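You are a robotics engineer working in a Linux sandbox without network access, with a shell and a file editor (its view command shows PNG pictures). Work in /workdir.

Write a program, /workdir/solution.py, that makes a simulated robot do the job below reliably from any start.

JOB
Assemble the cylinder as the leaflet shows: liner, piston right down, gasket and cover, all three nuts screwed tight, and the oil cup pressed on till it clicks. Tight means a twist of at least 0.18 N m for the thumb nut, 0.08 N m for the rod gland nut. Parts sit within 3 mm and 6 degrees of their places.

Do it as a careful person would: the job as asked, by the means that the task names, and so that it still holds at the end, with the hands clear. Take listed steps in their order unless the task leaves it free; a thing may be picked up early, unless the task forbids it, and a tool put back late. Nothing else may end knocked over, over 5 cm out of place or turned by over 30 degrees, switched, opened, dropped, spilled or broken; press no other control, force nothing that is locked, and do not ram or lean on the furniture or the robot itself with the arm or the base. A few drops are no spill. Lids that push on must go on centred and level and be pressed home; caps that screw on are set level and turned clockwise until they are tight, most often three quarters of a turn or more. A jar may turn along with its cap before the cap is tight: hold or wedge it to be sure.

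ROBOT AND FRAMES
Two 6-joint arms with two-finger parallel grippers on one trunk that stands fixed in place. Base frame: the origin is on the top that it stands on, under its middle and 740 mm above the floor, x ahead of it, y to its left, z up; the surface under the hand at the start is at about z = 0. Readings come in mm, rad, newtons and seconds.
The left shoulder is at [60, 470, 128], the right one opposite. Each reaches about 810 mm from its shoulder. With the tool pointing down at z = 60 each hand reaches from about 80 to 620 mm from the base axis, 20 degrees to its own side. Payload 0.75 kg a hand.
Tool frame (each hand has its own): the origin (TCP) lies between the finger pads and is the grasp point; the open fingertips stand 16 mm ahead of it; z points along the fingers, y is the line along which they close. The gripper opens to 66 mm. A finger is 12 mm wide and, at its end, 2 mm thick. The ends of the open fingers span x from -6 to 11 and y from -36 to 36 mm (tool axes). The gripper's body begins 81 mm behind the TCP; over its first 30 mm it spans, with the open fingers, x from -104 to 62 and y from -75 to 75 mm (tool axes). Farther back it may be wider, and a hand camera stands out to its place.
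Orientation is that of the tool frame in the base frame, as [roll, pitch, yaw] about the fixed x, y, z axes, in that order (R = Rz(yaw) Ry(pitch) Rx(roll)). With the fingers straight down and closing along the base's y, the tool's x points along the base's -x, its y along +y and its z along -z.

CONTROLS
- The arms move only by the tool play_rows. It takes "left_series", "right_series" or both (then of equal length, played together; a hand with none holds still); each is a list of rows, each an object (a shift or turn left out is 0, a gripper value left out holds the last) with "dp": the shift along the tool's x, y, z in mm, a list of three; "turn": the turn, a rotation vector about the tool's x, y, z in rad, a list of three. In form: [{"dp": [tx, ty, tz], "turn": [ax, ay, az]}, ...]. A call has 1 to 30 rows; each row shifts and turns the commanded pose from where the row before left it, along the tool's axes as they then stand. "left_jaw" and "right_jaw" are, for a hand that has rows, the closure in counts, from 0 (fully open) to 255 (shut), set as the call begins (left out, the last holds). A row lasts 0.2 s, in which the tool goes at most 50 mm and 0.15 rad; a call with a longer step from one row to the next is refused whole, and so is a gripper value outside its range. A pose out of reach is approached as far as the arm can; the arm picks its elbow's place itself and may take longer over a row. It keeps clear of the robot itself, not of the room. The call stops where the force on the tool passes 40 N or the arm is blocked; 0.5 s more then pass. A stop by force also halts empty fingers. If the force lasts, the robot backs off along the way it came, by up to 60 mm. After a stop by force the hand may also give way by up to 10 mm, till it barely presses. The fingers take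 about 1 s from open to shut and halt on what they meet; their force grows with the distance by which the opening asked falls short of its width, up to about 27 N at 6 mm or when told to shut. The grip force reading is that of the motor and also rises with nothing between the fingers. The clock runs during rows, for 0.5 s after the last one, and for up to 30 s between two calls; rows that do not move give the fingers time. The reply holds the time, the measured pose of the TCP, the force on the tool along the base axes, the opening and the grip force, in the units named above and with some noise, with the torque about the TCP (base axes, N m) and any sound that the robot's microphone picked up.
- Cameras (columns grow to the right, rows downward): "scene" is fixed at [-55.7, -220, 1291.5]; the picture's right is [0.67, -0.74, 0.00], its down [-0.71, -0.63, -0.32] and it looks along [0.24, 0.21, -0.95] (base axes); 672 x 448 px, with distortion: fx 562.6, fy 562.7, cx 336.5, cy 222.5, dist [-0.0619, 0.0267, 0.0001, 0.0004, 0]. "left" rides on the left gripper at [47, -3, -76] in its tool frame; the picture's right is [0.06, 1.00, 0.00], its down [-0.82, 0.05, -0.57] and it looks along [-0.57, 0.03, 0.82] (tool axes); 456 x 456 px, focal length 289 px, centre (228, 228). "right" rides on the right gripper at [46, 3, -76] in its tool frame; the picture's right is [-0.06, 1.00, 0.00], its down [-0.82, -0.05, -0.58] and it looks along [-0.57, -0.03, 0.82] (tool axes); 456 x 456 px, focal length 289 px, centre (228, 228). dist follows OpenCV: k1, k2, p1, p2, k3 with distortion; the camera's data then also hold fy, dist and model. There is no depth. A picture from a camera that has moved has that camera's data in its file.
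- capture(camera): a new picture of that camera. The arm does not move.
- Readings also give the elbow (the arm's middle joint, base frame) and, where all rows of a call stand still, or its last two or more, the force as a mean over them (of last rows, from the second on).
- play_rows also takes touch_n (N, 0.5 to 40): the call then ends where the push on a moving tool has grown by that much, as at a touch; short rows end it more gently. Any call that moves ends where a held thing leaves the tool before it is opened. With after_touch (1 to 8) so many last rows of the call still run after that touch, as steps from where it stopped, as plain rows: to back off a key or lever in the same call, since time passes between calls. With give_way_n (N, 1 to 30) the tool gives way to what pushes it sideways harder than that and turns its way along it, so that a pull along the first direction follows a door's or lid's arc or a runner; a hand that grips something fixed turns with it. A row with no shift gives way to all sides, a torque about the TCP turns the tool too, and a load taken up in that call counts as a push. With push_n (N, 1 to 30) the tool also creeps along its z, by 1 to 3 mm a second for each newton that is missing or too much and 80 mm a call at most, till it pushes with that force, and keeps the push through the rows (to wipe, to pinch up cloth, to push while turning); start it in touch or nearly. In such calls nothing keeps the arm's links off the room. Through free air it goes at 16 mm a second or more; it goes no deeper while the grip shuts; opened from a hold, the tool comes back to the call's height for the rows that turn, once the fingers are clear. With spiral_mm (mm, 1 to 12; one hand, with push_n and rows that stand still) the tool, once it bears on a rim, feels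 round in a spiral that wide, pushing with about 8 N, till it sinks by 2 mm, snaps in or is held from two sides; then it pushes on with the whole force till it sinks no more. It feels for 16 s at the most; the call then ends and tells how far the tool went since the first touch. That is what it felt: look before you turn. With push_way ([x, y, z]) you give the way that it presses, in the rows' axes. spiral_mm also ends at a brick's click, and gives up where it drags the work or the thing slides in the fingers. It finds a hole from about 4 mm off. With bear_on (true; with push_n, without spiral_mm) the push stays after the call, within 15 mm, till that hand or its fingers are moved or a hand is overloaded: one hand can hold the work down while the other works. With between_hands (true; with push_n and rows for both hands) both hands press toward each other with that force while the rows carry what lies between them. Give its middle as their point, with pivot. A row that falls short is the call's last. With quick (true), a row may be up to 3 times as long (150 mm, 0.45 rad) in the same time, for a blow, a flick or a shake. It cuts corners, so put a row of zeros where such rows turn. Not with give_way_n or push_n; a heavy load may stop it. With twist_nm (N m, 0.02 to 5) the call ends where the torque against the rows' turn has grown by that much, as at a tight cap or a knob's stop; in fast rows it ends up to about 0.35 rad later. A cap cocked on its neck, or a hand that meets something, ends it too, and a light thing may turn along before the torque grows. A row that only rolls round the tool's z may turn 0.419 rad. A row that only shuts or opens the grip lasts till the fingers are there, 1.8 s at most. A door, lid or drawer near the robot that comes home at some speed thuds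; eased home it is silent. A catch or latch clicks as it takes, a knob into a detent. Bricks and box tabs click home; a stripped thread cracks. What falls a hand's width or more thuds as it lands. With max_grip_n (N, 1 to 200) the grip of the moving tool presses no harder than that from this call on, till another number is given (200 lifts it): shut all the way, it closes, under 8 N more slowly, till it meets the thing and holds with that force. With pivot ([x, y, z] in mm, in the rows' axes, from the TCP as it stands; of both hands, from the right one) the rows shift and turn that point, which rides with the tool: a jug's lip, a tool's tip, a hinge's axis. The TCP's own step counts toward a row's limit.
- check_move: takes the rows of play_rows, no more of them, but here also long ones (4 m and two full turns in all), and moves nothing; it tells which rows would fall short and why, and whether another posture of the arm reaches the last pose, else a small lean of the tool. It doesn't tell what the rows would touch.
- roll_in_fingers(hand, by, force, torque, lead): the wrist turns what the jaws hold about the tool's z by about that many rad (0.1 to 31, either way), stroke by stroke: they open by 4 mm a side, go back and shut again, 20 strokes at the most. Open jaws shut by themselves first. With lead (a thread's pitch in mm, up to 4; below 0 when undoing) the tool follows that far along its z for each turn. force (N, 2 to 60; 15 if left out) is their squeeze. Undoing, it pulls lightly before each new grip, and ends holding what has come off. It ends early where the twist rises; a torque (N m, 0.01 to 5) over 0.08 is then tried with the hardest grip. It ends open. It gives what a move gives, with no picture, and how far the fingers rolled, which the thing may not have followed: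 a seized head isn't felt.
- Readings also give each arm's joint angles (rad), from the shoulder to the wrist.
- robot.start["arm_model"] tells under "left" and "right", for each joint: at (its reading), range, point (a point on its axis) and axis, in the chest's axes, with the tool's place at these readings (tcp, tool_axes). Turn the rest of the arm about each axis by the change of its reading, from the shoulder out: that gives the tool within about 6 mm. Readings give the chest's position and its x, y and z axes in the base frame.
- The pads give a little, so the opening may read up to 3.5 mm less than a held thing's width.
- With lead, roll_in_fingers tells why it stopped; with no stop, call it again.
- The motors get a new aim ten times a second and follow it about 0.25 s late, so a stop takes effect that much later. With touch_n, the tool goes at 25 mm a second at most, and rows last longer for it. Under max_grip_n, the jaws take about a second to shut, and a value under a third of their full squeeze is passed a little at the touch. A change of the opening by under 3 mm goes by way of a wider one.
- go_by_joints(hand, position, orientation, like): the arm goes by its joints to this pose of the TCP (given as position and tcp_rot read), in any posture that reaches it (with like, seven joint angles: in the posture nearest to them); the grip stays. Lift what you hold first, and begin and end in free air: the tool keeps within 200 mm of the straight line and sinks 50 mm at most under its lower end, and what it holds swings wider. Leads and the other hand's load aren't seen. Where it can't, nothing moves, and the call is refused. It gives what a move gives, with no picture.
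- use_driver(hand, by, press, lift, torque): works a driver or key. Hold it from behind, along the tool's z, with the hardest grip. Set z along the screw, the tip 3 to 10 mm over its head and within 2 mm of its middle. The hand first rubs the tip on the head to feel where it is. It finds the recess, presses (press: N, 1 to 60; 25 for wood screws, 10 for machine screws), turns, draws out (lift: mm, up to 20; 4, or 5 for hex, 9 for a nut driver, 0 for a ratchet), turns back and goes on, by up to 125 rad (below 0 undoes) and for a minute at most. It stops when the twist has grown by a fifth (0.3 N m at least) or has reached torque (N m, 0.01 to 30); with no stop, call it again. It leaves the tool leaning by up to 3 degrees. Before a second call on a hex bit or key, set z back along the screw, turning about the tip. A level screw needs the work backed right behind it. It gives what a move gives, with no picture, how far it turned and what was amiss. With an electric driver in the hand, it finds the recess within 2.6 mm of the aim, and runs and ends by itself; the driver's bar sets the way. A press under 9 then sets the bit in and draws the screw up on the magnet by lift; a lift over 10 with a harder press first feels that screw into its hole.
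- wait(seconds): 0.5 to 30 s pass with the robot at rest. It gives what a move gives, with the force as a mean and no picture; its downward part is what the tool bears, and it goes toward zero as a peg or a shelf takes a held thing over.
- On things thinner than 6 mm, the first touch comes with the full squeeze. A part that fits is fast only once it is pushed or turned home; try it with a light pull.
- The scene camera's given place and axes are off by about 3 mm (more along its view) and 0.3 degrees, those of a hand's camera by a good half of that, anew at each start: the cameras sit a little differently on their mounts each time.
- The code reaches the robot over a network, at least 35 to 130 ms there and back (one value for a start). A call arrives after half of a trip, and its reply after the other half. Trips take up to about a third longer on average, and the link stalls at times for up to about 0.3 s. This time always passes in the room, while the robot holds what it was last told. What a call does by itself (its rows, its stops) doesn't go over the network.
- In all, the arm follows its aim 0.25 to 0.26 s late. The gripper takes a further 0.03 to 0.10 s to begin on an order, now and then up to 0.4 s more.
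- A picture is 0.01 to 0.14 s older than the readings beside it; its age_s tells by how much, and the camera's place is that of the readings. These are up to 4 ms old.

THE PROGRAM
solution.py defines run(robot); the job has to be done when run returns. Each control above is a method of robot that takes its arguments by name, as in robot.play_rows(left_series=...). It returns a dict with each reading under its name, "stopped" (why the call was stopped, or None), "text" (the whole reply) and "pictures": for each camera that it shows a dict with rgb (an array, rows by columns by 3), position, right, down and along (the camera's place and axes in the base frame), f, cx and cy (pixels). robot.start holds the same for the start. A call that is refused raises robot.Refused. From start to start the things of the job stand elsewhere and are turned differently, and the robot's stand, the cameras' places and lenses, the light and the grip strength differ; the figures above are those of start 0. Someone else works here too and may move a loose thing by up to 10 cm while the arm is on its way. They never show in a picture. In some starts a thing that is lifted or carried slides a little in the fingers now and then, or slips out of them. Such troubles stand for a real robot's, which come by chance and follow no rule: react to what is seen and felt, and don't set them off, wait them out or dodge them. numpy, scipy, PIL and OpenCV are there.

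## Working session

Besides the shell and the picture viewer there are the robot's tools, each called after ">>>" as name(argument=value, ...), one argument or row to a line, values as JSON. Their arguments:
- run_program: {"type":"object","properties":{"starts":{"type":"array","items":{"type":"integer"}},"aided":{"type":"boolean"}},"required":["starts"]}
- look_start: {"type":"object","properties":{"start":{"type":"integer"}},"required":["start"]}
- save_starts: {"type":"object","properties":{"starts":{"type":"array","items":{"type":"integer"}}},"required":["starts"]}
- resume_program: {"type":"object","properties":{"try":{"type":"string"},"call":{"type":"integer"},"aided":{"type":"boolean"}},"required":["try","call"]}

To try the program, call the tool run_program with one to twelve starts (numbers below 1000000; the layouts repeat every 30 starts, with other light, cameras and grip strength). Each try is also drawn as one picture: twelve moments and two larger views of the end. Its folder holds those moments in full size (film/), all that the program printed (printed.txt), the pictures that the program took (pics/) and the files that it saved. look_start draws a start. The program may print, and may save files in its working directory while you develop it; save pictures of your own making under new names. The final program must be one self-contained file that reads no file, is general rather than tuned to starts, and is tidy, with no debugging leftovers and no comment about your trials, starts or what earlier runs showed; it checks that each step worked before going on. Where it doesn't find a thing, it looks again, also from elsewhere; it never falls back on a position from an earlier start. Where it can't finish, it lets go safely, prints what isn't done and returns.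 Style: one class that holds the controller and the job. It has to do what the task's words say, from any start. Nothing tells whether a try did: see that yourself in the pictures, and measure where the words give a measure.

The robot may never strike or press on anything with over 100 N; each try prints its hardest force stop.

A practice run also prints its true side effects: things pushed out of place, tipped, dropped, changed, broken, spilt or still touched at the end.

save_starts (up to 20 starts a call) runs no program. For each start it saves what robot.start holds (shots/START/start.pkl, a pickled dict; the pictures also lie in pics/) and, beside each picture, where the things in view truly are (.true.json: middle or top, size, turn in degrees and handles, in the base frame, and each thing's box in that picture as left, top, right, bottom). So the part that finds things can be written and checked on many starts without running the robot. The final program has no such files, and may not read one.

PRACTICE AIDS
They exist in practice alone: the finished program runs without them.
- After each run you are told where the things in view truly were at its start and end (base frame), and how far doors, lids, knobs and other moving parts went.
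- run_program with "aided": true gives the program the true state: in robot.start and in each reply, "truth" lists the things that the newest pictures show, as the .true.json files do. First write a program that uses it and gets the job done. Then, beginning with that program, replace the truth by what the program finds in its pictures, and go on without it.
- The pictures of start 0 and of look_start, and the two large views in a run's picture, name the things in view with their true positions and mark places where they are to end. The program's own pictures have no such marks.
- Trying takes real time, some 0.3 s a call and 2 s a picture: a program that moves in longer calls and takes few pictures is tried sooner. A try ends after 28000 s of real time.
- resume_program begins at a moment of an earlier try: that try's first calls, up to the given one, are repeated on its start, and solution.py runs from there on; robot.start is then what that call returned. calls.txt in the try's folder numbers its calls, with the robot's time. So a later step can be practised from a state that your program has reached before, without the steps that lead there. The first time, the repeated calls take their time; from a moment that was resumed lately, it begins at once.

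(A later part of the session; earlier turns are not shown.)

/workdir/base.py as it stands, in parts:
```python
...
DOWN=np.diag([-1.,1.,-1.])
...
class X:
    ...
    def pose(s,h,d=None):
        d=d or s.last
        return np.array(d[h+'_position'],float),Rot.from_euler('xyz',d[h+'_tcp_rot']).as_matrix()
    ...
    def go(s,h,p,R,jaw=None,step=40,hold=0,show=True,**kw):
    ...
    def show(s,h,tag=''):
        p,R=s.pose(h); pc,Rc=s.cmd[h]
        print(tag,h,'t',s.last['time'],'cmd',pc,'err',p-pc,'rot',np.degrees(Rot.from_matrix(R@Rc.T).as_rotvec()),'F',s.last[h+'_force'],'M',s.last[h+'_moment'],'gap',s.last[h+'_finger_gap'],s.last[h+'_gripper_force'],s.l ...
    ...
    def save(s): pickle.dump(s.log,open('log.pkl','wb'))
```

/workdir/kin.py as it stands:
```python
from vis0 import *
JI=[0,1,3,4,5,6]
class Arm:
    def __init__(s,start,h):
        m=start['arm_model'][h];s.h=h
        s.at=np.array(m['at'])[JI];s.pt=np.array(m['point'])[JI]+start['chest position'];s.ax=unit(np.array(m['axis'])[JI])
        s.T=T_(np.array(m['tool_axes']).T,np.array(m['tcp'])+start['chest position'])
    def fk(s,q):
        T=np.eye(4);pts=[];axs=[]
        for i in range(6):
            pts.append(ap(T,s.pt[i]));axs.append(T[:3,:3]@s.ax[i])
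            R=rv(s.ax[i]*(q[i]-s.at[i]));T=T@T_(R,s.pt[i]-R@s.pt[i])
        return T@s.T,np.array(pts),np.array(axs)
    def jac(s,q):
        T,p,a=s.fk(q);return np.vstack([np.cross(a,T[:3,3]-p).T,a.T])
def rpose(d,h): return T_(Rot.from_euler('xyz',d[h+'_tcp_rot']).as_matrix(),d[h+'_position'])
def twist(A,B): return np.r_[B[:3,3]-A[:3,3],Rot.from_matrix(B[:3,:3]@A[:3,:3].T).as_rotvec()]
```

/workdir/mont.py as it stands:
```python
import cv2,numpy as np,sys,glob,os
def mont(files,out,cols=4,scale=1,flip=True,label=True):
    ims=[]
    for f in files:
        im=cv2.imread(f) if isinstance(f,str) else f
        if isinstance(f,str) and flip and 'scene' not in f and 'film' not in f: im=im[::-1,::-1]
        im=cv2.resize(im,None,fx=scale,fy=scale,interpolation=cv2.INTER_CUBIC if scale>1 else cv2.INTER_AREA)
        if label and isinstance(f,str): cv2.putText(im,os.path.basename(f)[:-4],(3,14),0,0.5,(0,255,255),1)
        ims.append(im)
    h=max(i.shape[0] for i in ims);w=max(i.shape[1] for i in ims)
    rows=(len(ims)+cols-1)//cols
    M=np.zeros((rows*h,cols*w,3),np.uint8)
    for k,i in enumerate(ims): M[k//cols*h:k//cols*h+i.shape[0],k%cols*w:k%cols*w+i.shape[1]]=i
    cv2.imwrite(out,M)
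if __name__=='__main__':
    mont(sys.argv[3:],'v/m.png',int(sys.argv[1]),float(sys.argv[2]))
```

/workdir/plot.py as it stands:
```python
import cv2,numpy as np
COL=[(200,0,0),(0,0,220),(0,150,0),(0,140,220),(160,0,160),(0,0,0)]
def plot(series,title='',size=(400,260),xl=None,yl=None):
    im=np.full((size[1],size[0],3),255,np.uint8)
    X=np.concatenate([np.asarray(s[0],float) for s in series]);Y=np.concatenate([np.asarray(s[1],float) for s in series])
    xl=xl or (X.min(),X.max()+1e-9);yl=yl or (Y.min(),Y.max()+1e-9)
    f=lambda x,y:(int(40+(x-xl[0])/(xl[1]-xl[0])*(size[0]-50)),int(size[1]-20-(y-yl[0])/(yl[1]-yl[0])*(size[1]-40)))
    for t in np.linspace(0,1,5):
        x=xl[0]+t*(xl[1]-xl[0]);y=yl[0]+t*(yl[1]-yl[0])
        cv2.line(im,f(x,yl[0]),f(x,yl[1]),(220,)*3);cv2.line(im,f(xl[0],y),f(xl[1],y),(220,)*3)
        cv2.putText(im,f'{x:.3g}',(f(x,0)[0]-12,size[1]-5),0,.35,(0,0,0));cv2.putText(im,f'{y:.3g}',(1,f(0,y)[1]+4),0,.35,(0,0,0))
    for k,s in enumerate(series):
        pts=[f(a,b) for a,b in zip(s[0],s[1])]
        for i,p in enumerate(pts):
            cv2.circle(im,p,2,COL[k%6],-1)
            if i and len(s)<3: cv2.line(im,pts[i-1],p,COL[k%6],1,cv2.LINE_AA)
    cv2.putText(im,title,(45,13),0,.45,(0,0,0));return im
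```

```bash
cd /workdir
cat > e5.py <<'E'
def run(robot):
    x=X(robot);out=[];h='right'
    x.go('left',[280,330,200],DOWN,show=False)
    P=np.array([330,-300,100.]);x.go(h,P+[0,0,40],DOWN,show=False);x.go(h,P,DOWN,step=10)
    for ax in range(3):
        for a in np.r_[np.arange(0.3,6.1,.3),np.arange(5.7,-.1,-.3)]*(1 if ax<2 else -1.6):
            x.go(h,P+np.eye(3)[ax]*a,DOWN,show=False);out.append((ax,a,x.pose(h)[0]-P,x.last[h+'_tcp_rot'],x.last[h+'_joint angles']))
    pickle.dump(out,open('out.pkl','wb'))
    def extra(d): print('   ',d['stopped'],[l for l in d['text'].split('\n') if not l.startswith(('left_','right_','chest','time','right joints'))])
    x.go(h,[330,-300,45],DOWN,jaw=255,hold=5,step=10)
    extra(x.go(h,[330,-300,10],DOWN,step=2,touch_n=3))
    for i in range(2): x.last=robot.wait(seconds=1);x.show(h,'wait')
    def rel(dz,n=1,**kw):
        x.last=robot.play_rows(right_series=[{'dp':[0,0,dz/n]}]*n+[{'dp':[0,0,0]}]*2,**kw);x.show(h,f'rel {dz} {kw}');extra(x.last)
    for dz in(2,2,2,4,4,-4,-4,-4,-4,-4,-4): rel(dz)
    rel(0,10,push_n=5);rel(0,10,push_n=10);rel(0);rel(-5);rel(-5);rel(-20)
    rel(40,10,touch_n=8);rel(0);rel(-30,3)
    x.save()
E
cat base.py e5.py > solution.py
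```

```text
(no output)
```

>>> run_program(
  starts=[0],
  aided=true,
)

```text
start 0: the program ran to its end; ended at 136 s after 147 calls; force stops 1, the hardest at 46 N; side effects: none; picture: runs/008_start0/film.png
truly, at the start (base frame, mm): cylinder liner middle [275.0, 88.0, 37.0], turned -18.0 degrees; piston middle [435.0, 108.0, 50.0], turned 26.0 degrees; cover gasket middle [245.0, 215.0, 22.0], turned -90.0 degrees; cylinder cover middle [378.0, 234.0, 22.0], turned 94.0 degrees; thumb nut middle [276.0, -134.0, 22.0], turned 110.0 degrees; thumb nut middle [264.0, -235.0, 22.0], turned 104.0 degrees; rod gland nut middle [337.0, -139.0, 17.0], turned 152.0 degrees; oil cup middle [429.0, -202.0, 16.0], turned -124.0 degrees; cylinder casting middle [285.0, -30.0, 53.0], turned -90.0 degrees; cylinder board middle [300.0, -30.0, 11.0], turned -90.0 degrees; leaflet middle [571.0, -15.0, 133.0], turned -90.0 degrees
truly, at the end (base frame, mm): cylinder liner middle [275.0, 88.0, 37.0], turned -18.0 degrees; piston middle [435.0, 108.0, 50.0], turned 26.0 degrees; cover gasket middle [245.0, 215.0, 22.0], turned -90.0 degrees; cylinder cover middle [378.0, 234.0, 22.0], turned 94.0 degrees; thumb nut middle [276.0, -134.0, 22.0], turned 110.0 degrees; thumb nut middle [264.0, -235.0, 22.0], turned 104.0 degrees; rod gland nut middle [337.0, -139.0, 17.0], turned 152.0 degrees; oil cup middle [429.0, -202.0, 16.0], turned -124.0 degrees; cylinder casting middle [285.0, -30.0, 53.0], turned -90.0 degrees; cylinder board middle [300.0, -30.0, 11.0], turned -90.0 degrees; leaflet middle [571.0, -15.0, 133.0], turned -90.0 degrees
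 the hardest at 46 N']
rel -4 {} right t 120.5 cmd [ 330. -300.   10.] err [-1.1  0.8 33.4] rot [0.61 0.12 0.32] F [1.8, 1.4, -5.1] M [0.09, -0.09, 0.03] gap 0.2 0.0 
    None ['stops so far: 1, the hardest at 46 N']
rel 0 {'push_n': 5} right t 123.5 cmd [ 330. -300.   10.] err [ 3.8  3.6 18.1] rot [ 1.3  -1.09  0.22] F [1.0, 0.8, 4.3] M [-0.17, 0.24, 0.02] gap 0.2 0.1 
    None ['stops so far: 1, the hardest at 46 N']
rel 0 {'push_n': 10} right t 126.4 cmd [ 330. -300.   10.] err [ 3.7  3.5 15.6] rot [ 1.53 -1.31  0.22] F [-3.0, -0.4, 10.3] M [0.08, -0.06, 0.05] gap 0.2 0.2 
    None ['stops so far: 1, the hardest at 46 N']
rel 0 {} right t 127.6 cmd [ 330. -300.   10.] err [ 3.7  3.5 15.7] rot [ 1.53 -1.31  0.22] F [-2.7, -0.7, 9.5] M [0.0, 0.03, 0.04] gap 0.2 0.1 
    None ['stops so far: 1, the hardest at 46 N']
rel -5 {} right t 128.8 cmd [ 330. -300.   10.] err [ 2.   2.6 15.7] rot [ 1.12 -0.8   0.21] F [-0.1, -0.1, -2.5] M [0.14, -0.25, 0.03] gap 0.2 0.0 
    None ['stops so far: 1, the hardest at 46 N']
rel -5 {} right t 130.0 cmd [ 330. -300.   10.] err [-0.9  0.8 15.9] rot [0.61 0.12 0.32] F [1.0, 0.8, -6.9] M [0.14, -0.28, 0.04] gap 0.2 0.0 
    None ['stops so far: 1, the hardest at 46 N']
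rel -20 {} right t 131.1 cmd [ 330. -300.   10.] err [-1.7  0.4 35.6] rot [0.61 0.12 0.32] F [1.4, 0.7, -6.6] M [0.13, -0.23, -0.03] gap 0.2 0.1 
    None ['stops so far: 1, the hardest at 46 N']
rel 40 {'touch_n': 8} right t 133.6 cmd [ 330. -300.   10.] err [ 3.7  3.6 15.8] rot [ 1.41 -1.2   0.34] F [0.2, -0.5, 0.1] M [0.11, -0.24, 0.0] gap 0.2 0.0 stopped in row 9 (right hand): the force on the tool changed by as much as was asked; the commanded pose now lies on the row's line, as far along as the tool got
    stopped in row 9 (right hand): the force on the tool changed by as much as was asked; the commanded pose now lies on the row's line, as far along as the tool got ['stops so far: 1, the hardest at 46 N', "stopped in row 9 (right hand): the force on the tool changed by as much as was asked; the commanded pose now lies on the row's line, as far along as the tool got"]
rel 0 {} right t 134.8 cmd [ 330. -300.   10.] err [ 3.7  3.6 15.8] rot [ 1.41 -1.08  0.33] F [2.4, 1.3, -1.5] M [0.07, -0.22, 0.03] gap 0.3 0.2 
    None ['stops so far: 1, the hardest at 46 N']
rel -30 {} right t 136.3 cmd [ 330. -300.   10.] err [-0.6  0.6 40.1] rot [0.49 0.   0.32] F [1.0, 0.1, -6.0] M [0.21, -0.21, -0.07] gap 0.2 0.1 
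    None ['stops so far: 1, the hardest at 46 N']
```

```bash
cd /workdir && cat > m8.py <<'E'
from plot import *
import pickle,mont
o=pickle.load(open('runs/008_start0/out.pkl','rb'));ims=[]
for ax in range(3):
    p=[e for e in o if e[0]==ax];a=[e[1] for e in p];d=np.array([e[2] for e in p])
    ims.append(plot([(np.arange(len(a)),d[:,k]) for k in range(3)]+[(np.arange(len(a)),a)],f'axis {ax}',size=(560,400)))
mont.mont(ims,'v/m.png',3)
print(np.array([e[4] for e in o[:24]]).T)
E
python3 m8.py; head -12 runs/008_start0/printed.txt
```

```text
[[ 5.640e-01  5.640e-01  5.640e-01  5.640e-01  5.640e-01  5.640e-01
   5.640e-01  5.620e-01  5.620e-01  5.600e-01  5.600e-01  5.600e-01
   5.590e-01  5.590e-01  5.590e-01  5.570e-01  5.570e-01  5.570e-01
   5.570e-01  5.570e-01  5.570e-01  5.570e-01  5.570e-01  5.570e-01]
 [-4.500e-02 -4.200e-02 -4.200e-02 -4.200e-02 -3.800e-02 -3.800e-02
  -3.800e-02 -3.500e-02 -3.500e-02 -3.500e-02 -3.500e-02 -3.500e-02
  -3.500e-02 -3.500e-02 -3.300e-02 -3.000e-02 -3.000e-02 -3.000e-02
  -3.000e-02 -2.600e-02 -2.600e-02 -2.600e-02 -2.600e-02 -2.600e-02]
 [ 0.000e+00  0.000e+00  0.000e+00  0.000e+00  0.000e+00  0.000e+00
   0.000e+00  0.000e+00  0.000e+00  0.000e+00  0.000e+00  0.000e+00
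   0.000e+00  0.000e+00  0.000e+00  0.000e+00  0.000e+00  0.000e+00
   0.000e+00  0.000e+00  0.000e+00  0.000e+00  0.000e+00  0.000e+00]
 [ 2.049e+00  2.051e+00  2.051e+00  2.051e+00  2.051e+00  2.051e+00
   2.051e+00  2.051e+00  2.049e+00  2.049e+00  2.049e+00  2.049e+00
   2.049e+00  2.049e+00  2.047e+00  2.046e+00  2.046e+00  2.046e+00
   2.044e+00  2.042e+00  2.042e+00  2.042e+00  2.042e+00  2.042e+00]
 [ 2.000e-03  2.000e-03  2.000e-03  3.000e-03  3.000e-03  3.000e-03
   3.000e-03  3.000e-03  3.000e-03  3.000e-03  3.000e-03  3.000e-03
   3.000e-03  3.000e-03  3.000e-03  3.000e-03  3.000e-03  3.000e-03
   3.000e-03  3.000e-03  3.000e-03  3.000e-03  3.000e-03  3.000e-03]
 [ 1.126e+00  1.126e+00  1.126e+00  1.126e+00  1.124e+00  1.124e+00
   1.124e+00  1.124e+00  1.124e+00  1.124e+00  1.124e+00  1.124e+00
   1.124e+00  1.124e+00  1.124e+00  1.124e+00  1.124e+00  1.124e+00
   1.124e+00  1.124e+00  1.124e+00  1.124e+00  1.124e+00  1.124e+00]
 [ 5.600e-01  5.600e-01  5.600e-01  5.600e-01  5.600e-01  5.600e-01
   5.600e-01  5.590e-01  5.590e-01  5.570e-01  5.570e-01  5.550e-01
   5.550e-01  5.550e-01  5.530e-01  5.530e-01  5.530e-01  5.530e-01
   5.530e-01  5.530e-01  5.520e-01  5.520e-01  5.520e-01  5.520e-01]]
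 right t 4.7 cmd [ 330. -300.  100.] err [0.9 2.  4.9] rot [ 0.44 -0.52  0.09] F [0.2, 1.0, 3.7] M [-0.2, 0.19, 0.01] gap 66.0 0.1 
 right t 101.0 cmd [ 330. -300.   45.] err [0.7 2.4 4.1] rot [ 0.78 -0.51  0.15] F [0.8, -0.1, 3.6] M [-0.21, 0.2, 0.04] gap 0.2 19.2 
 right t 104.5 cmd [ 330. -300.   10.] err [ 1.8  3.1 15.7] rot [ 0.78 -0.51  0.15] F [-2.2, -1.5, -1.2] M [0.06, -0.2, 0.03] gap 0.2 18.6 stopped in row 15 (right hand): the force on the tool changed by as much as was asked; the commanded pose now lies on the row's line, as far along as the tool got
    stopped in row 15 (right hand): the force on the tool changed by as much as was asked; the commanded pose now lies on the row's line, as far along as the tool got ["stopped in row 15 (right hand): the force on the tool changed by as much as was asked; the commanded pose now lies on the row's line, as far along as the tool got"]
wait right t 106.1 cmd [ 330. -300.   10.] err [ 1.4  2.8 15.7] rot [ 0.72 -0.4   0.21] F [0.6, 1.1, 0.6] M [0.06, -0.25, 0.06] gap 0.2 18.8 
wait right t 107.7 cmd [ 330. -300.   10.] err [ 1.3  2.8 15.7] rot [ 0.72 -0.4   0.21] F [0.7, 0.9, -1.9] M [0.07, -0.2, 0.03] gap 0.2 18.9 
rel 2 {} right t 108.8 cmd [ 330. -300.   10.] err [ 1.3  2.8 15.6] rot [ 0.72 -0.4   0.21] F [1.2, 1.1, 3.7] M [-0.18, 0.25, 0.06] gap 0.2 18.9 
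    None []
rel 2 {} right t 110.0 cmd [ 330. -300.   10.] err [ 1.3  2.8 15.5] rot [ 0.72 -0.4   0.21] F [-0.7, 0.2, 11.9] M [-0.25, 0.38, 0.08] gap 0.2 19.0 
    None []
rel 2 {} right t 111.2 cmd [ 330. -300.   10.] err [ 1.3  2.8 15.5] rot [ 0.72 -0.4   0.21] F [-1.5, -1.3, 15.5] M [-0.25, 0.43, 0.07] gap 0.2 18.9 
    None []
```

View /workdir/v/m.png

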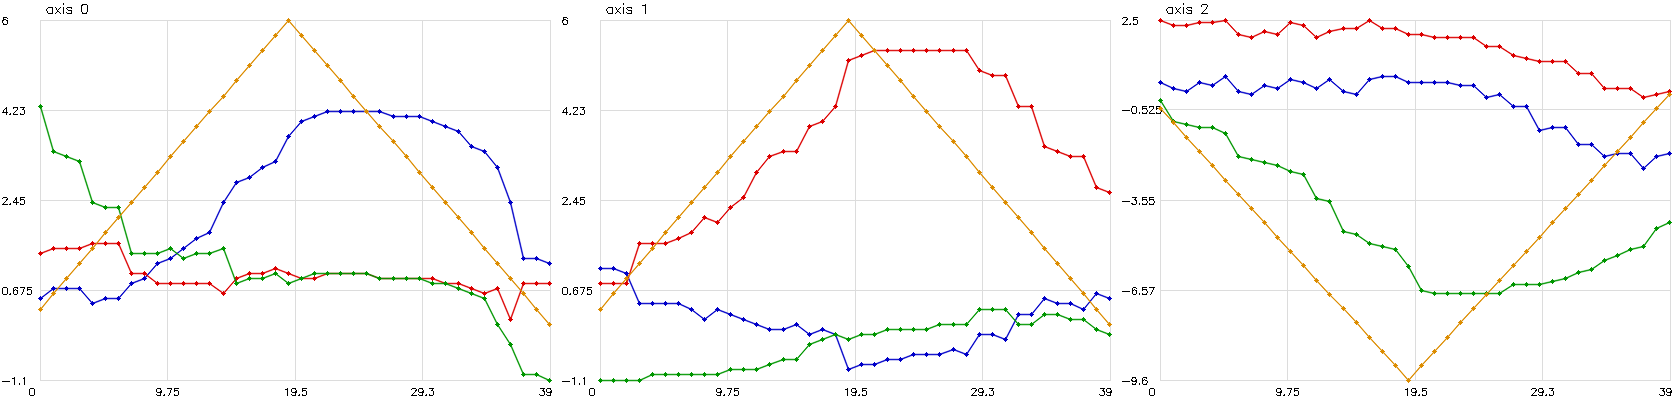

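```bash
cd /workdir && ls && cat base.py && cat vis0.py
```

```text
__pycache__
ba.py
base.py
e1.py
e2.py
e3.py
e4.py
e5.py
kin.py
lay.py
m1.py
m10.py
m11.py
m12.py
m13.py
m2.py
m3.py
m4.py
m5.py
m6.py
m7.py
m8.py
m9.py
mont.py
pics
plot.py
runs
shots
solution.py
start0
v
vis0.py
import numpy as np, pickle, time, os, sys
from scipy.spatial.transform import Rotation as Rot
np.set_printoptions(precision=2, suppress=True, linewidth=160)
DOWN=np.diag([-1.,1.,-1.])
def Rz(a): return Rot.from_euler('z',a,degrees=True).as_matrix()
def Ry(a): return Rot.from_euler('y',a,degrees=True).as_matrix()
def Rx(a): return Rot.from_euler('x',a,degrees=True).as_matrix()
class X:
    def __init__(s,robot):
        s.r=robot; s.last=robot.start; s.log=[]; s.cmd={h:s.pose(h) for h in('left','right')}
        s.log.append(('start',robot.start))
    def pose(s,h,d=None):
        d=d or s.last
        return np.array(d[h+'_position'],float),Rot.from_euler('xyz',d[h+'_tcp_rot']).as_matrix()
    def rows(s,h,p,R,step=40,turn=0.13,n=None):
        p0,R0=s.cmd[h]
        rv=Rot.from_matrix(R0.T@R).as_rotvec()
        n=n or max(1,int(np.ceil(max(np.linalg.norm(p-p0)/step,np.linalg.norm(rv)/turn))))
        out=[];Rc=R0
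        for i in range(n):
            out.append({'dp':(Rc.T@((p-p0)/n)).tolist(),'turn':(rv/n).tolist()})
            Rc=Rc@Rot.from_rotvec(rv/n).as_matrix()
        return out
    def go(s,h,p,R,jaw=None,step=40,hold=0,show=True,**kw):
        p=np.array(p,float)
        rows=s.rows(h,p,R,step)+[{'dp':[0,0,0]}]*hold
        if jaw is not None: kw[h+'_jaw']=jaw
        while rows:
            s.last=s.r.play_rows(**{h+'_series':rows[:30]},**kw); rows=rows[30:]
        s.cmd[h]=(p,R)
        s.log.append(('go',h,p,R,{k:v for k,v in s.last.items() if k!='pictures'}))
        if show: s.show(h)
        return s.last
    def show(s,h,tag=''):
        p,R=s.pose(h); pc,Rc=s.cmd[h]
        print(tag,h,'t',s.last['time'],'cmd',pc,'err',p-pc,'rot',np.degrees(Rot.from_matrix(R@Rc.T).as_rotvec()),'F',s.last[h+'_force'],'M',s.last[h+'_moment'],'gap',s.last[h+'_finger_gap'],s.last[h+'_gripper_force'],s.last['stopped'] or '')
    def cap(s,c,tag=''):
        d=s.r.capture(camera=c); s.log.append(('cap',c,tag,d)); return d
    def save(s): pickle.dump(s.log,open('log.pkl','wb'))
import numpy as np, cv2
from scipy.spatial.transform import Rotation as Rot
def unit(v): 
    v=np.asarray(v,float); return v/np.maximum(np.linalg.norm(v,axis=-1,keepdims=True),1e-12)
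def rv(v): return cv2.Rodrigues(np.asarray(v,float))[0]
def T_(R=np.eye(3),p=(0,0,0)):
    T=np.eye(4);T[:3,:3]=R;T[:3,3]=p;return T
def inv(T): return T_(T[:3,:3].T,-T[:3,:3].T@T[:3,3])
def ap(T,P): return np.asarray(P,float)@T[:3,:3].T+T[:3,3]
def lozenge(R=28,r=12,d=40,n=(7,7,6)):
    """outline: points, tangents; long axis along x"""
    a=np.arccos((R-r)/d)
    P=[];Tn=[]
    t=np.linspace(-a,a,n[0]); 
    q=[np.c_[d+r*np.cos(t),r*np.sin(t)]];tn=[np.c_[-np.sin(t),np.cos(t)]]
    s=np.linspace(0,1,n[1]+2)[1:-1,None]
    A=np.array([d+r*np.cos(a),r*np.sin(a)]);B=np.array([R*np.cos(a),R*np.sin(a)])
    q.append(A+(B-A)*s);tn.append(np.tile(unit(B-A),(n[1],1)))
    t=np.linspace(a,np.pi-a,n[2]); q.append(np.c_[R*np.cos(t),R*np.sin(t)]);tn.append(np.c_[-np.sin(t),np.cos(t)])
    A2=A*[-1,1];B2=B*[-1,1]
    q.append(B2+(A2-B2)*s);tn.append(np.tile(unit(A2-B2),(n[1],1)))
    q=np.vstack(q);tn=np.vstack(tn)
    return np.vstack([q,-q]),np.vstack([tn,-tn])
class Shape:
    def __init__(s): s.P=[];s.T=[];s.N=[];s.tag=[];s.sil=[];s.solids=[]
    def add(s,P,T,tag,N=None):
        s.P.append(P);s.T.append(T);s.N.append(np.zeros_like(P) if N is None else np.broadcast_to(N,P.shape));s.tag+= [tag]*len(P)
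    def ring(s,r,z,at=(0,0),n=24,tag='',face=0):
        t=np.arange(n)*2*np.pi/n
        s.add(np.c_[at[0]+r*np.cos(t),at[1]+r*np.sin(t),np.full(n,z)],np.c_[-np.sin(t),np.cos(t),np.zeros(n)],tag,np.array([0,0,face],float))
    def cone(s,r0,z0,r1,z1,at=(0,0),n=6,tag='',rings=(1,1),nr=24):
        if rings[0]: s.ring(r0,z0,at,nr,tag+'_b')
        if rings[1]: s.ring(r1,z1,at,nr,tag+'_t')
        if n: s.sil.append((r0,z0,r1,z1,at,n,tag+'_s'))
        t=np.arange(16)*2*np.pi/16; k=(r1-r0)/(z1-z0); c=np.cos(np.pi/16)
        A=np.c_[np.cos(t),np.sin(t),np.full(16,-k*c)]; b=A[:,0]*at[0]+A[:,1]*at[1]+c*(r0-k*z0)
        s.solids.append((np.vstack([A,[[0,0,1],[0,0,-1]]]),np.r_[b,z1,-z0]))
    def prism(s,Q,Tn,z0,z1,tag='',rings=(1,1),hull=None):
        n=len(Q)
        for z,on,t in((z0,rings[0],'_b'),(z1,rings[1],'_t')):
            if on: s.add(np.c_[Q,np.full(n,z)],np.c_[Tn,np.zeros(n)],tag+t)
        H=Q if hull is None else hull
        e=unit(np.roll(H,-1,0)-H);A=np.c_[e[:,1],-e[:,0],np.zeros(len(H))]
        s.solids.append((np.vstack([A,[[0,0,1],[0,0,-1]]]),np.r_[(A[:,:2]*H).sum(1),z1,-z0]))
    def box(s,x0,x1,y0,y1,z0,z1,tag='',n=12,nv=0,rings=(1,1)):
        H=np.array([[x0,y0],[x1,y0],[x1,y1],[x0,y1]],float);t=((np.arange(n)+1)/(n+1))[:,None]
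        Q=np.vstack([H[i]+(H[(i+1)%4]-H[i])*t for i in range(4)]);Tn=np.vstack([np.tile(unit(H[(i+1)%4]-H[i]),(n,1)) for i in range(4)])
        s.prism(Q,Tn,z0,z1,tag,rings,H)
        for h in H if nv else []:
            s.add(np.c_[np.tile(h,(nv,1)),z0+(z1-z0)*(np.arange(nv)+1)/(nv+1)],np.tile([0,0,1.],(nv,1)),tag+'_v')
    def outline(s,eye):
        P=list(s.P);T=list(s.T);N=list(s.N);tag=list(s.tag)
        for r0,z0,r1,z1,at,n,tg in s.sil:
            e=eye[:2]-at;D=max(np.linalg.norm(e),1e-6);k=(r1-r0)/(z1-z0)
            c=(r0+k*(eye[2]-z0))/D; a=np.arccos(np.clip(c,-1,1)); t=(np.arange(n)+.5)/n
            for sg in(-1,1):
                b=np.arctan2(e[1],e[0])+sg*a;u=np.array([np.cos(b),np.sin(b)])
                P.append(np.c_[at+(r0+(r1-r0)*t)[:,None]*u,z0+(z1-z0)*t]);T.append(np.tile(unit(np.r_[k*u,1]),(n,1)))
                N.append(np.zeros((n,3)) if abs(c)<1 else np.tile(P[-1][0]-eye,(n,1)));tag+=[tg]*n
        P=np.vstack(P);N=np.vstack(N)
        return P,np.vstack(T),((eye-P)*N).sum(1)>=0,np.array(tag)
    def hides(s,P,eye,grow=-0.25):
        D=eye-P;out=np.zeros(len(P),bool)
        for A,b in s.solids:
            num=b+grow-P@A.T;den=D@A.T
            with np.errstate(divide='ignore',invalid='ignore'): t=num/den
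            lo=np.where(den<0,t,0).max(1).clip(0);hi=np.where(den>0,t,1).min(1).clip(None,1)
            out|=(lo<hi)&~((den==0)&(num<0)).any(1)
        return out
class View:
    def __init__(s,pic):
        s.rgb=pic['rgb'];s.f=pic['f'];s.c=np.array([pic['cx'],pic['cy']])-(0 if 'dist' in pic else .5);s.dist=pic.get('dist')
        U,_,V=np.linalg.svd(np.c_[pic['right'],pic['down'],pic['along']])
        s.T0=T_(U@V,pic['position']);s.T=s.T0.copy()
        s.img=cv2.GaussianBlur(np.sqrt(s.rgb.astype(np.float32)+10)*16,(0,0),0.7)
        s.block=np.zeros(s.rgb.shape[:2],bool)
    def px(s,C):
        z=np.maximum(C[...,2:],1e-3);q=C[...,:2]/z
        if s.dist is not None:
            r2=(q*q).sum(-1,keepdims=True);q=q*(1+s.dist[0]*r2+s.dist[1]*r2*r2)
        return q*s.f+s.c
    def project(s,P): return s.px(ap(inv(s.T),P))
    def free(s,uv,m=3):
        h,w=s.block.shape;ok=(uv[:,0]>m)&(uv[:,1]>m)&(uv[:,0]<w-1-m)&(uv[:,1]<h-1-m)
        q=np.where(ok[:,None],uv,0).round().astype(int)
        return ok&~s.block[q[:,1],q[:,0]]
    def profile(s,uv,n,L,step=0.5):
        k=np.arange(-L-1,L+1.01,step);t=n[:,::-1]*[1,-1];acc=0
        for o in(-1.5,0,1.5):
            q=(uv[:,None]+k[None,:,None]*n[:,None]+o*t[:,None]).astype(np.float32)
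            acc=acc+cv2.remap(s.img,q[...,0],q[...,1],cv2.INTER_LINEAR,borderMode=cv2.BORDER_REPLICATE)
        m=int(1/step);g=np.linalg.norm(acc[:,2*m:]-acc[:,:-2*m],axis=2)/6
        k=k[m:-m]
        q=(uv[:,None]+k[None,:,None]*n[:,None]).reshape(-1,2)
        return k,g*s.free(q,1).reshape(g.shape)
def peaks(k,g,K=4):
    a,b,c=g[:,:-2],g[:,1:-1],g[:,2:]
    pk=(b>a)&(b>=c)&(a>0)&(c>0);h=np.where(pk,b,0)
    off=k[1:-1]+(k[1]-k[0])*np.clip(0.5*(a-c)/np.minimum(a-2*b+c,-1e-6),-1,1)
    i=np.argsort(-h,1)[:,:K]
    return np.take_along_axis(off,i,1),np.take_along_axis(h,i,1)
def sample(view,shape,Tco,L,extra=None):
    eye=inv(Tco)[:3,3];P,Tn,ok,tag=shape.outline(eye)
    C=ap(Tco,P);uv=view.px(C);ok=ok&(C[:,2]>15)&view.free(uv)
    ok[ok]=~shape.hides(P[ok],eye)
    if extra is not None: ok[ok]=~extra(C[ok])
    t=unit(view.px(ap(Tco,P+0.05*Tn))-uv);n=t[:,::-1]*[1,-1]
    idx=np.flatnonzero(ok)
    if not len(idx): return idx,P,C,uv,n,np.zeros((0,4)),np.zeros((0,4)),tag
    off,h=peaks(*view.profile(uv[idx],n[idx],L))
    return idx,P,C,uv,n,off,h,tag
def soft(off,h,pred,sig):
    w=h*h/(h*h+36)*np.sqrt(h/6)*np.exp(-0.5*((off-pred[:,None])/sig)**2);S=w.sum(1)
    return (w*off).sum(1)/(S+1e-9),S/(S+0.15)
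def fit(view,shape,Tco,Ls=(12,6,3,3),prior=(20,0.2),extra=None):
    """refine pose of shape in the camera"""
    T0=Tco.copy()
    for L in Ls:
        idx,P,C,uv,n,off,h,tag=sample(view,shape,Tco,L,extra)
        if len(idx)<6: return Tco,0,0,9
        C=C[idx];n=n[idx];c0=Tco[:3,3]
        g=view.f/C[:,2:]*np.c_[n,-(n*C[:,:2]).sum(1)/C[:,2]]
        J=np.c_[g,np.cross(C-c0,g)];x=np.zeros(6);W=np.diag([prior[0]**-2]*3+[prior[1]**-2]*3)
        for sig in np.geomspace(L/1.5,max(L/6,0.7),6):
            tg,w=soft(off,h,J@x,sig);w=w/max(sig,1)**2
            x=np.linalg.solve(J.T@(J*w[:,None])+W,J.T@(w*tg))
        Tco=T_(rv(x[3:])@Tco[:3,:3],c0+x[:3])
    tg,w=soft(off,h,J@x,0.8);r=tg-J@x
    return Tco,w.mean(),len(idx),np.sqrt((w*r*r).sum()/w.sum())
def shift_search(view,shape,Tco,rng=50,stepp=2):
    eye=inv(Tco)[:3,3];P,Tn,ok,tag=shape.outline(eye)
    C=ap(Tco,P);uv=view.px(C);ok=ok&(C[:,2]>15);ok[ok]=~shape.hides(P[ok],eye)
    t=unit(view.px(ap(Tco,P+0.05*Tn))-uv);n=(t[:,::-1]*[1,-1])[ok];uv=uv[ok]
    im=cv2.GaussianBlur(view.img,(0,0),1.2);gx=cv2.Sobel(im,-1,1,0)/8;gy=cv2.Sobel(im,-1,0,1)/8
    H,W=view.block.shape;pad=600;sc=0
    maps=[]
    for a in np.arange(8)*np.pi/8:
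        g=np.linalg.norm(gx*np.cos(a)+gy*np.sin(a),axis=2);m=np.linalg.norm(np.concatenate([gx,gy],2),axis=2)
        v=(g/(m+1.5))**4*m/(m+3);v[view.block]=0.15
        maps.append(np.pad(cv2.GaussianBlur(v,(0,0),1),pad,constant_values=0.15))
    b=(np.round(np.arctan2(n[:,1],n[:,0])/(np.pi/8)).astype(int))%8
    for (u,v),k in zip(uv.round().astype(int)+pad,b):
        if rng<u<W+2*pad-rng-1 and rng<v<H+2*pad-rng-1: sc=sc+maps[k][v-rng:v+rng+1,u-rng:u+rng+1]
    j,i=np.unravel_index(np.argmax(sc),sc.shape);d=np.array([i,j])-rng
    m=uv.mean(0);a=unit(np.r_[(m-view.c)/view.f,1]);b=unit(np.r_[(m+d-view.c)/view.f,1])
    return T_(rv(np.cross(a,b)))@Tco
def draw(view,items,scale=2,flip=True,crop=None):
    im=cv2.resize(view.rgb[...,::-1],None,fx=scale,fy=scale,interpolation=cv2.INTER_CUBIC)
    for shape,Tco in items:
        idx,P,C,uv,n,off,h,tag=sample(view,shape,Tco,2)
        for u in uv[idx]: cv2.circle(im,tuple(((u+.5)*scale*16-8).astype(int)),12,(0,255,0),-1,cv2.LINE_AA,4)
    if crop is not None:
        c=(np.clip(crop[0],crop[1],np.array(view.block.shape[::-1])-crop[1])*scale).astype(int);r=crop[1]*scale;im=im[c[1]-r:c[1]+r,c[0]-r:c[0]+r]
    return im[::-1,::-1].copy() if flip else im
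def darkblock(view):
    d=(cv2.GaussianBlur(view.rgb,(0,0),1).max(2)<62).astype(np.uint8)
    d=cv2.morphologyEx(d,cv2.MORPH_OPEN,np.ones((5,5)))
    n,lab=cv2.connectedComponents(d);keep=[l for l in set(lab[-1,:])|set(lab[250:,0])|set(lab[250:,-1]) if l]
    view.block=cv2.dilate(np.isin(lab,keep).astype(np.uint8),np.ones((7,7)))>0
```

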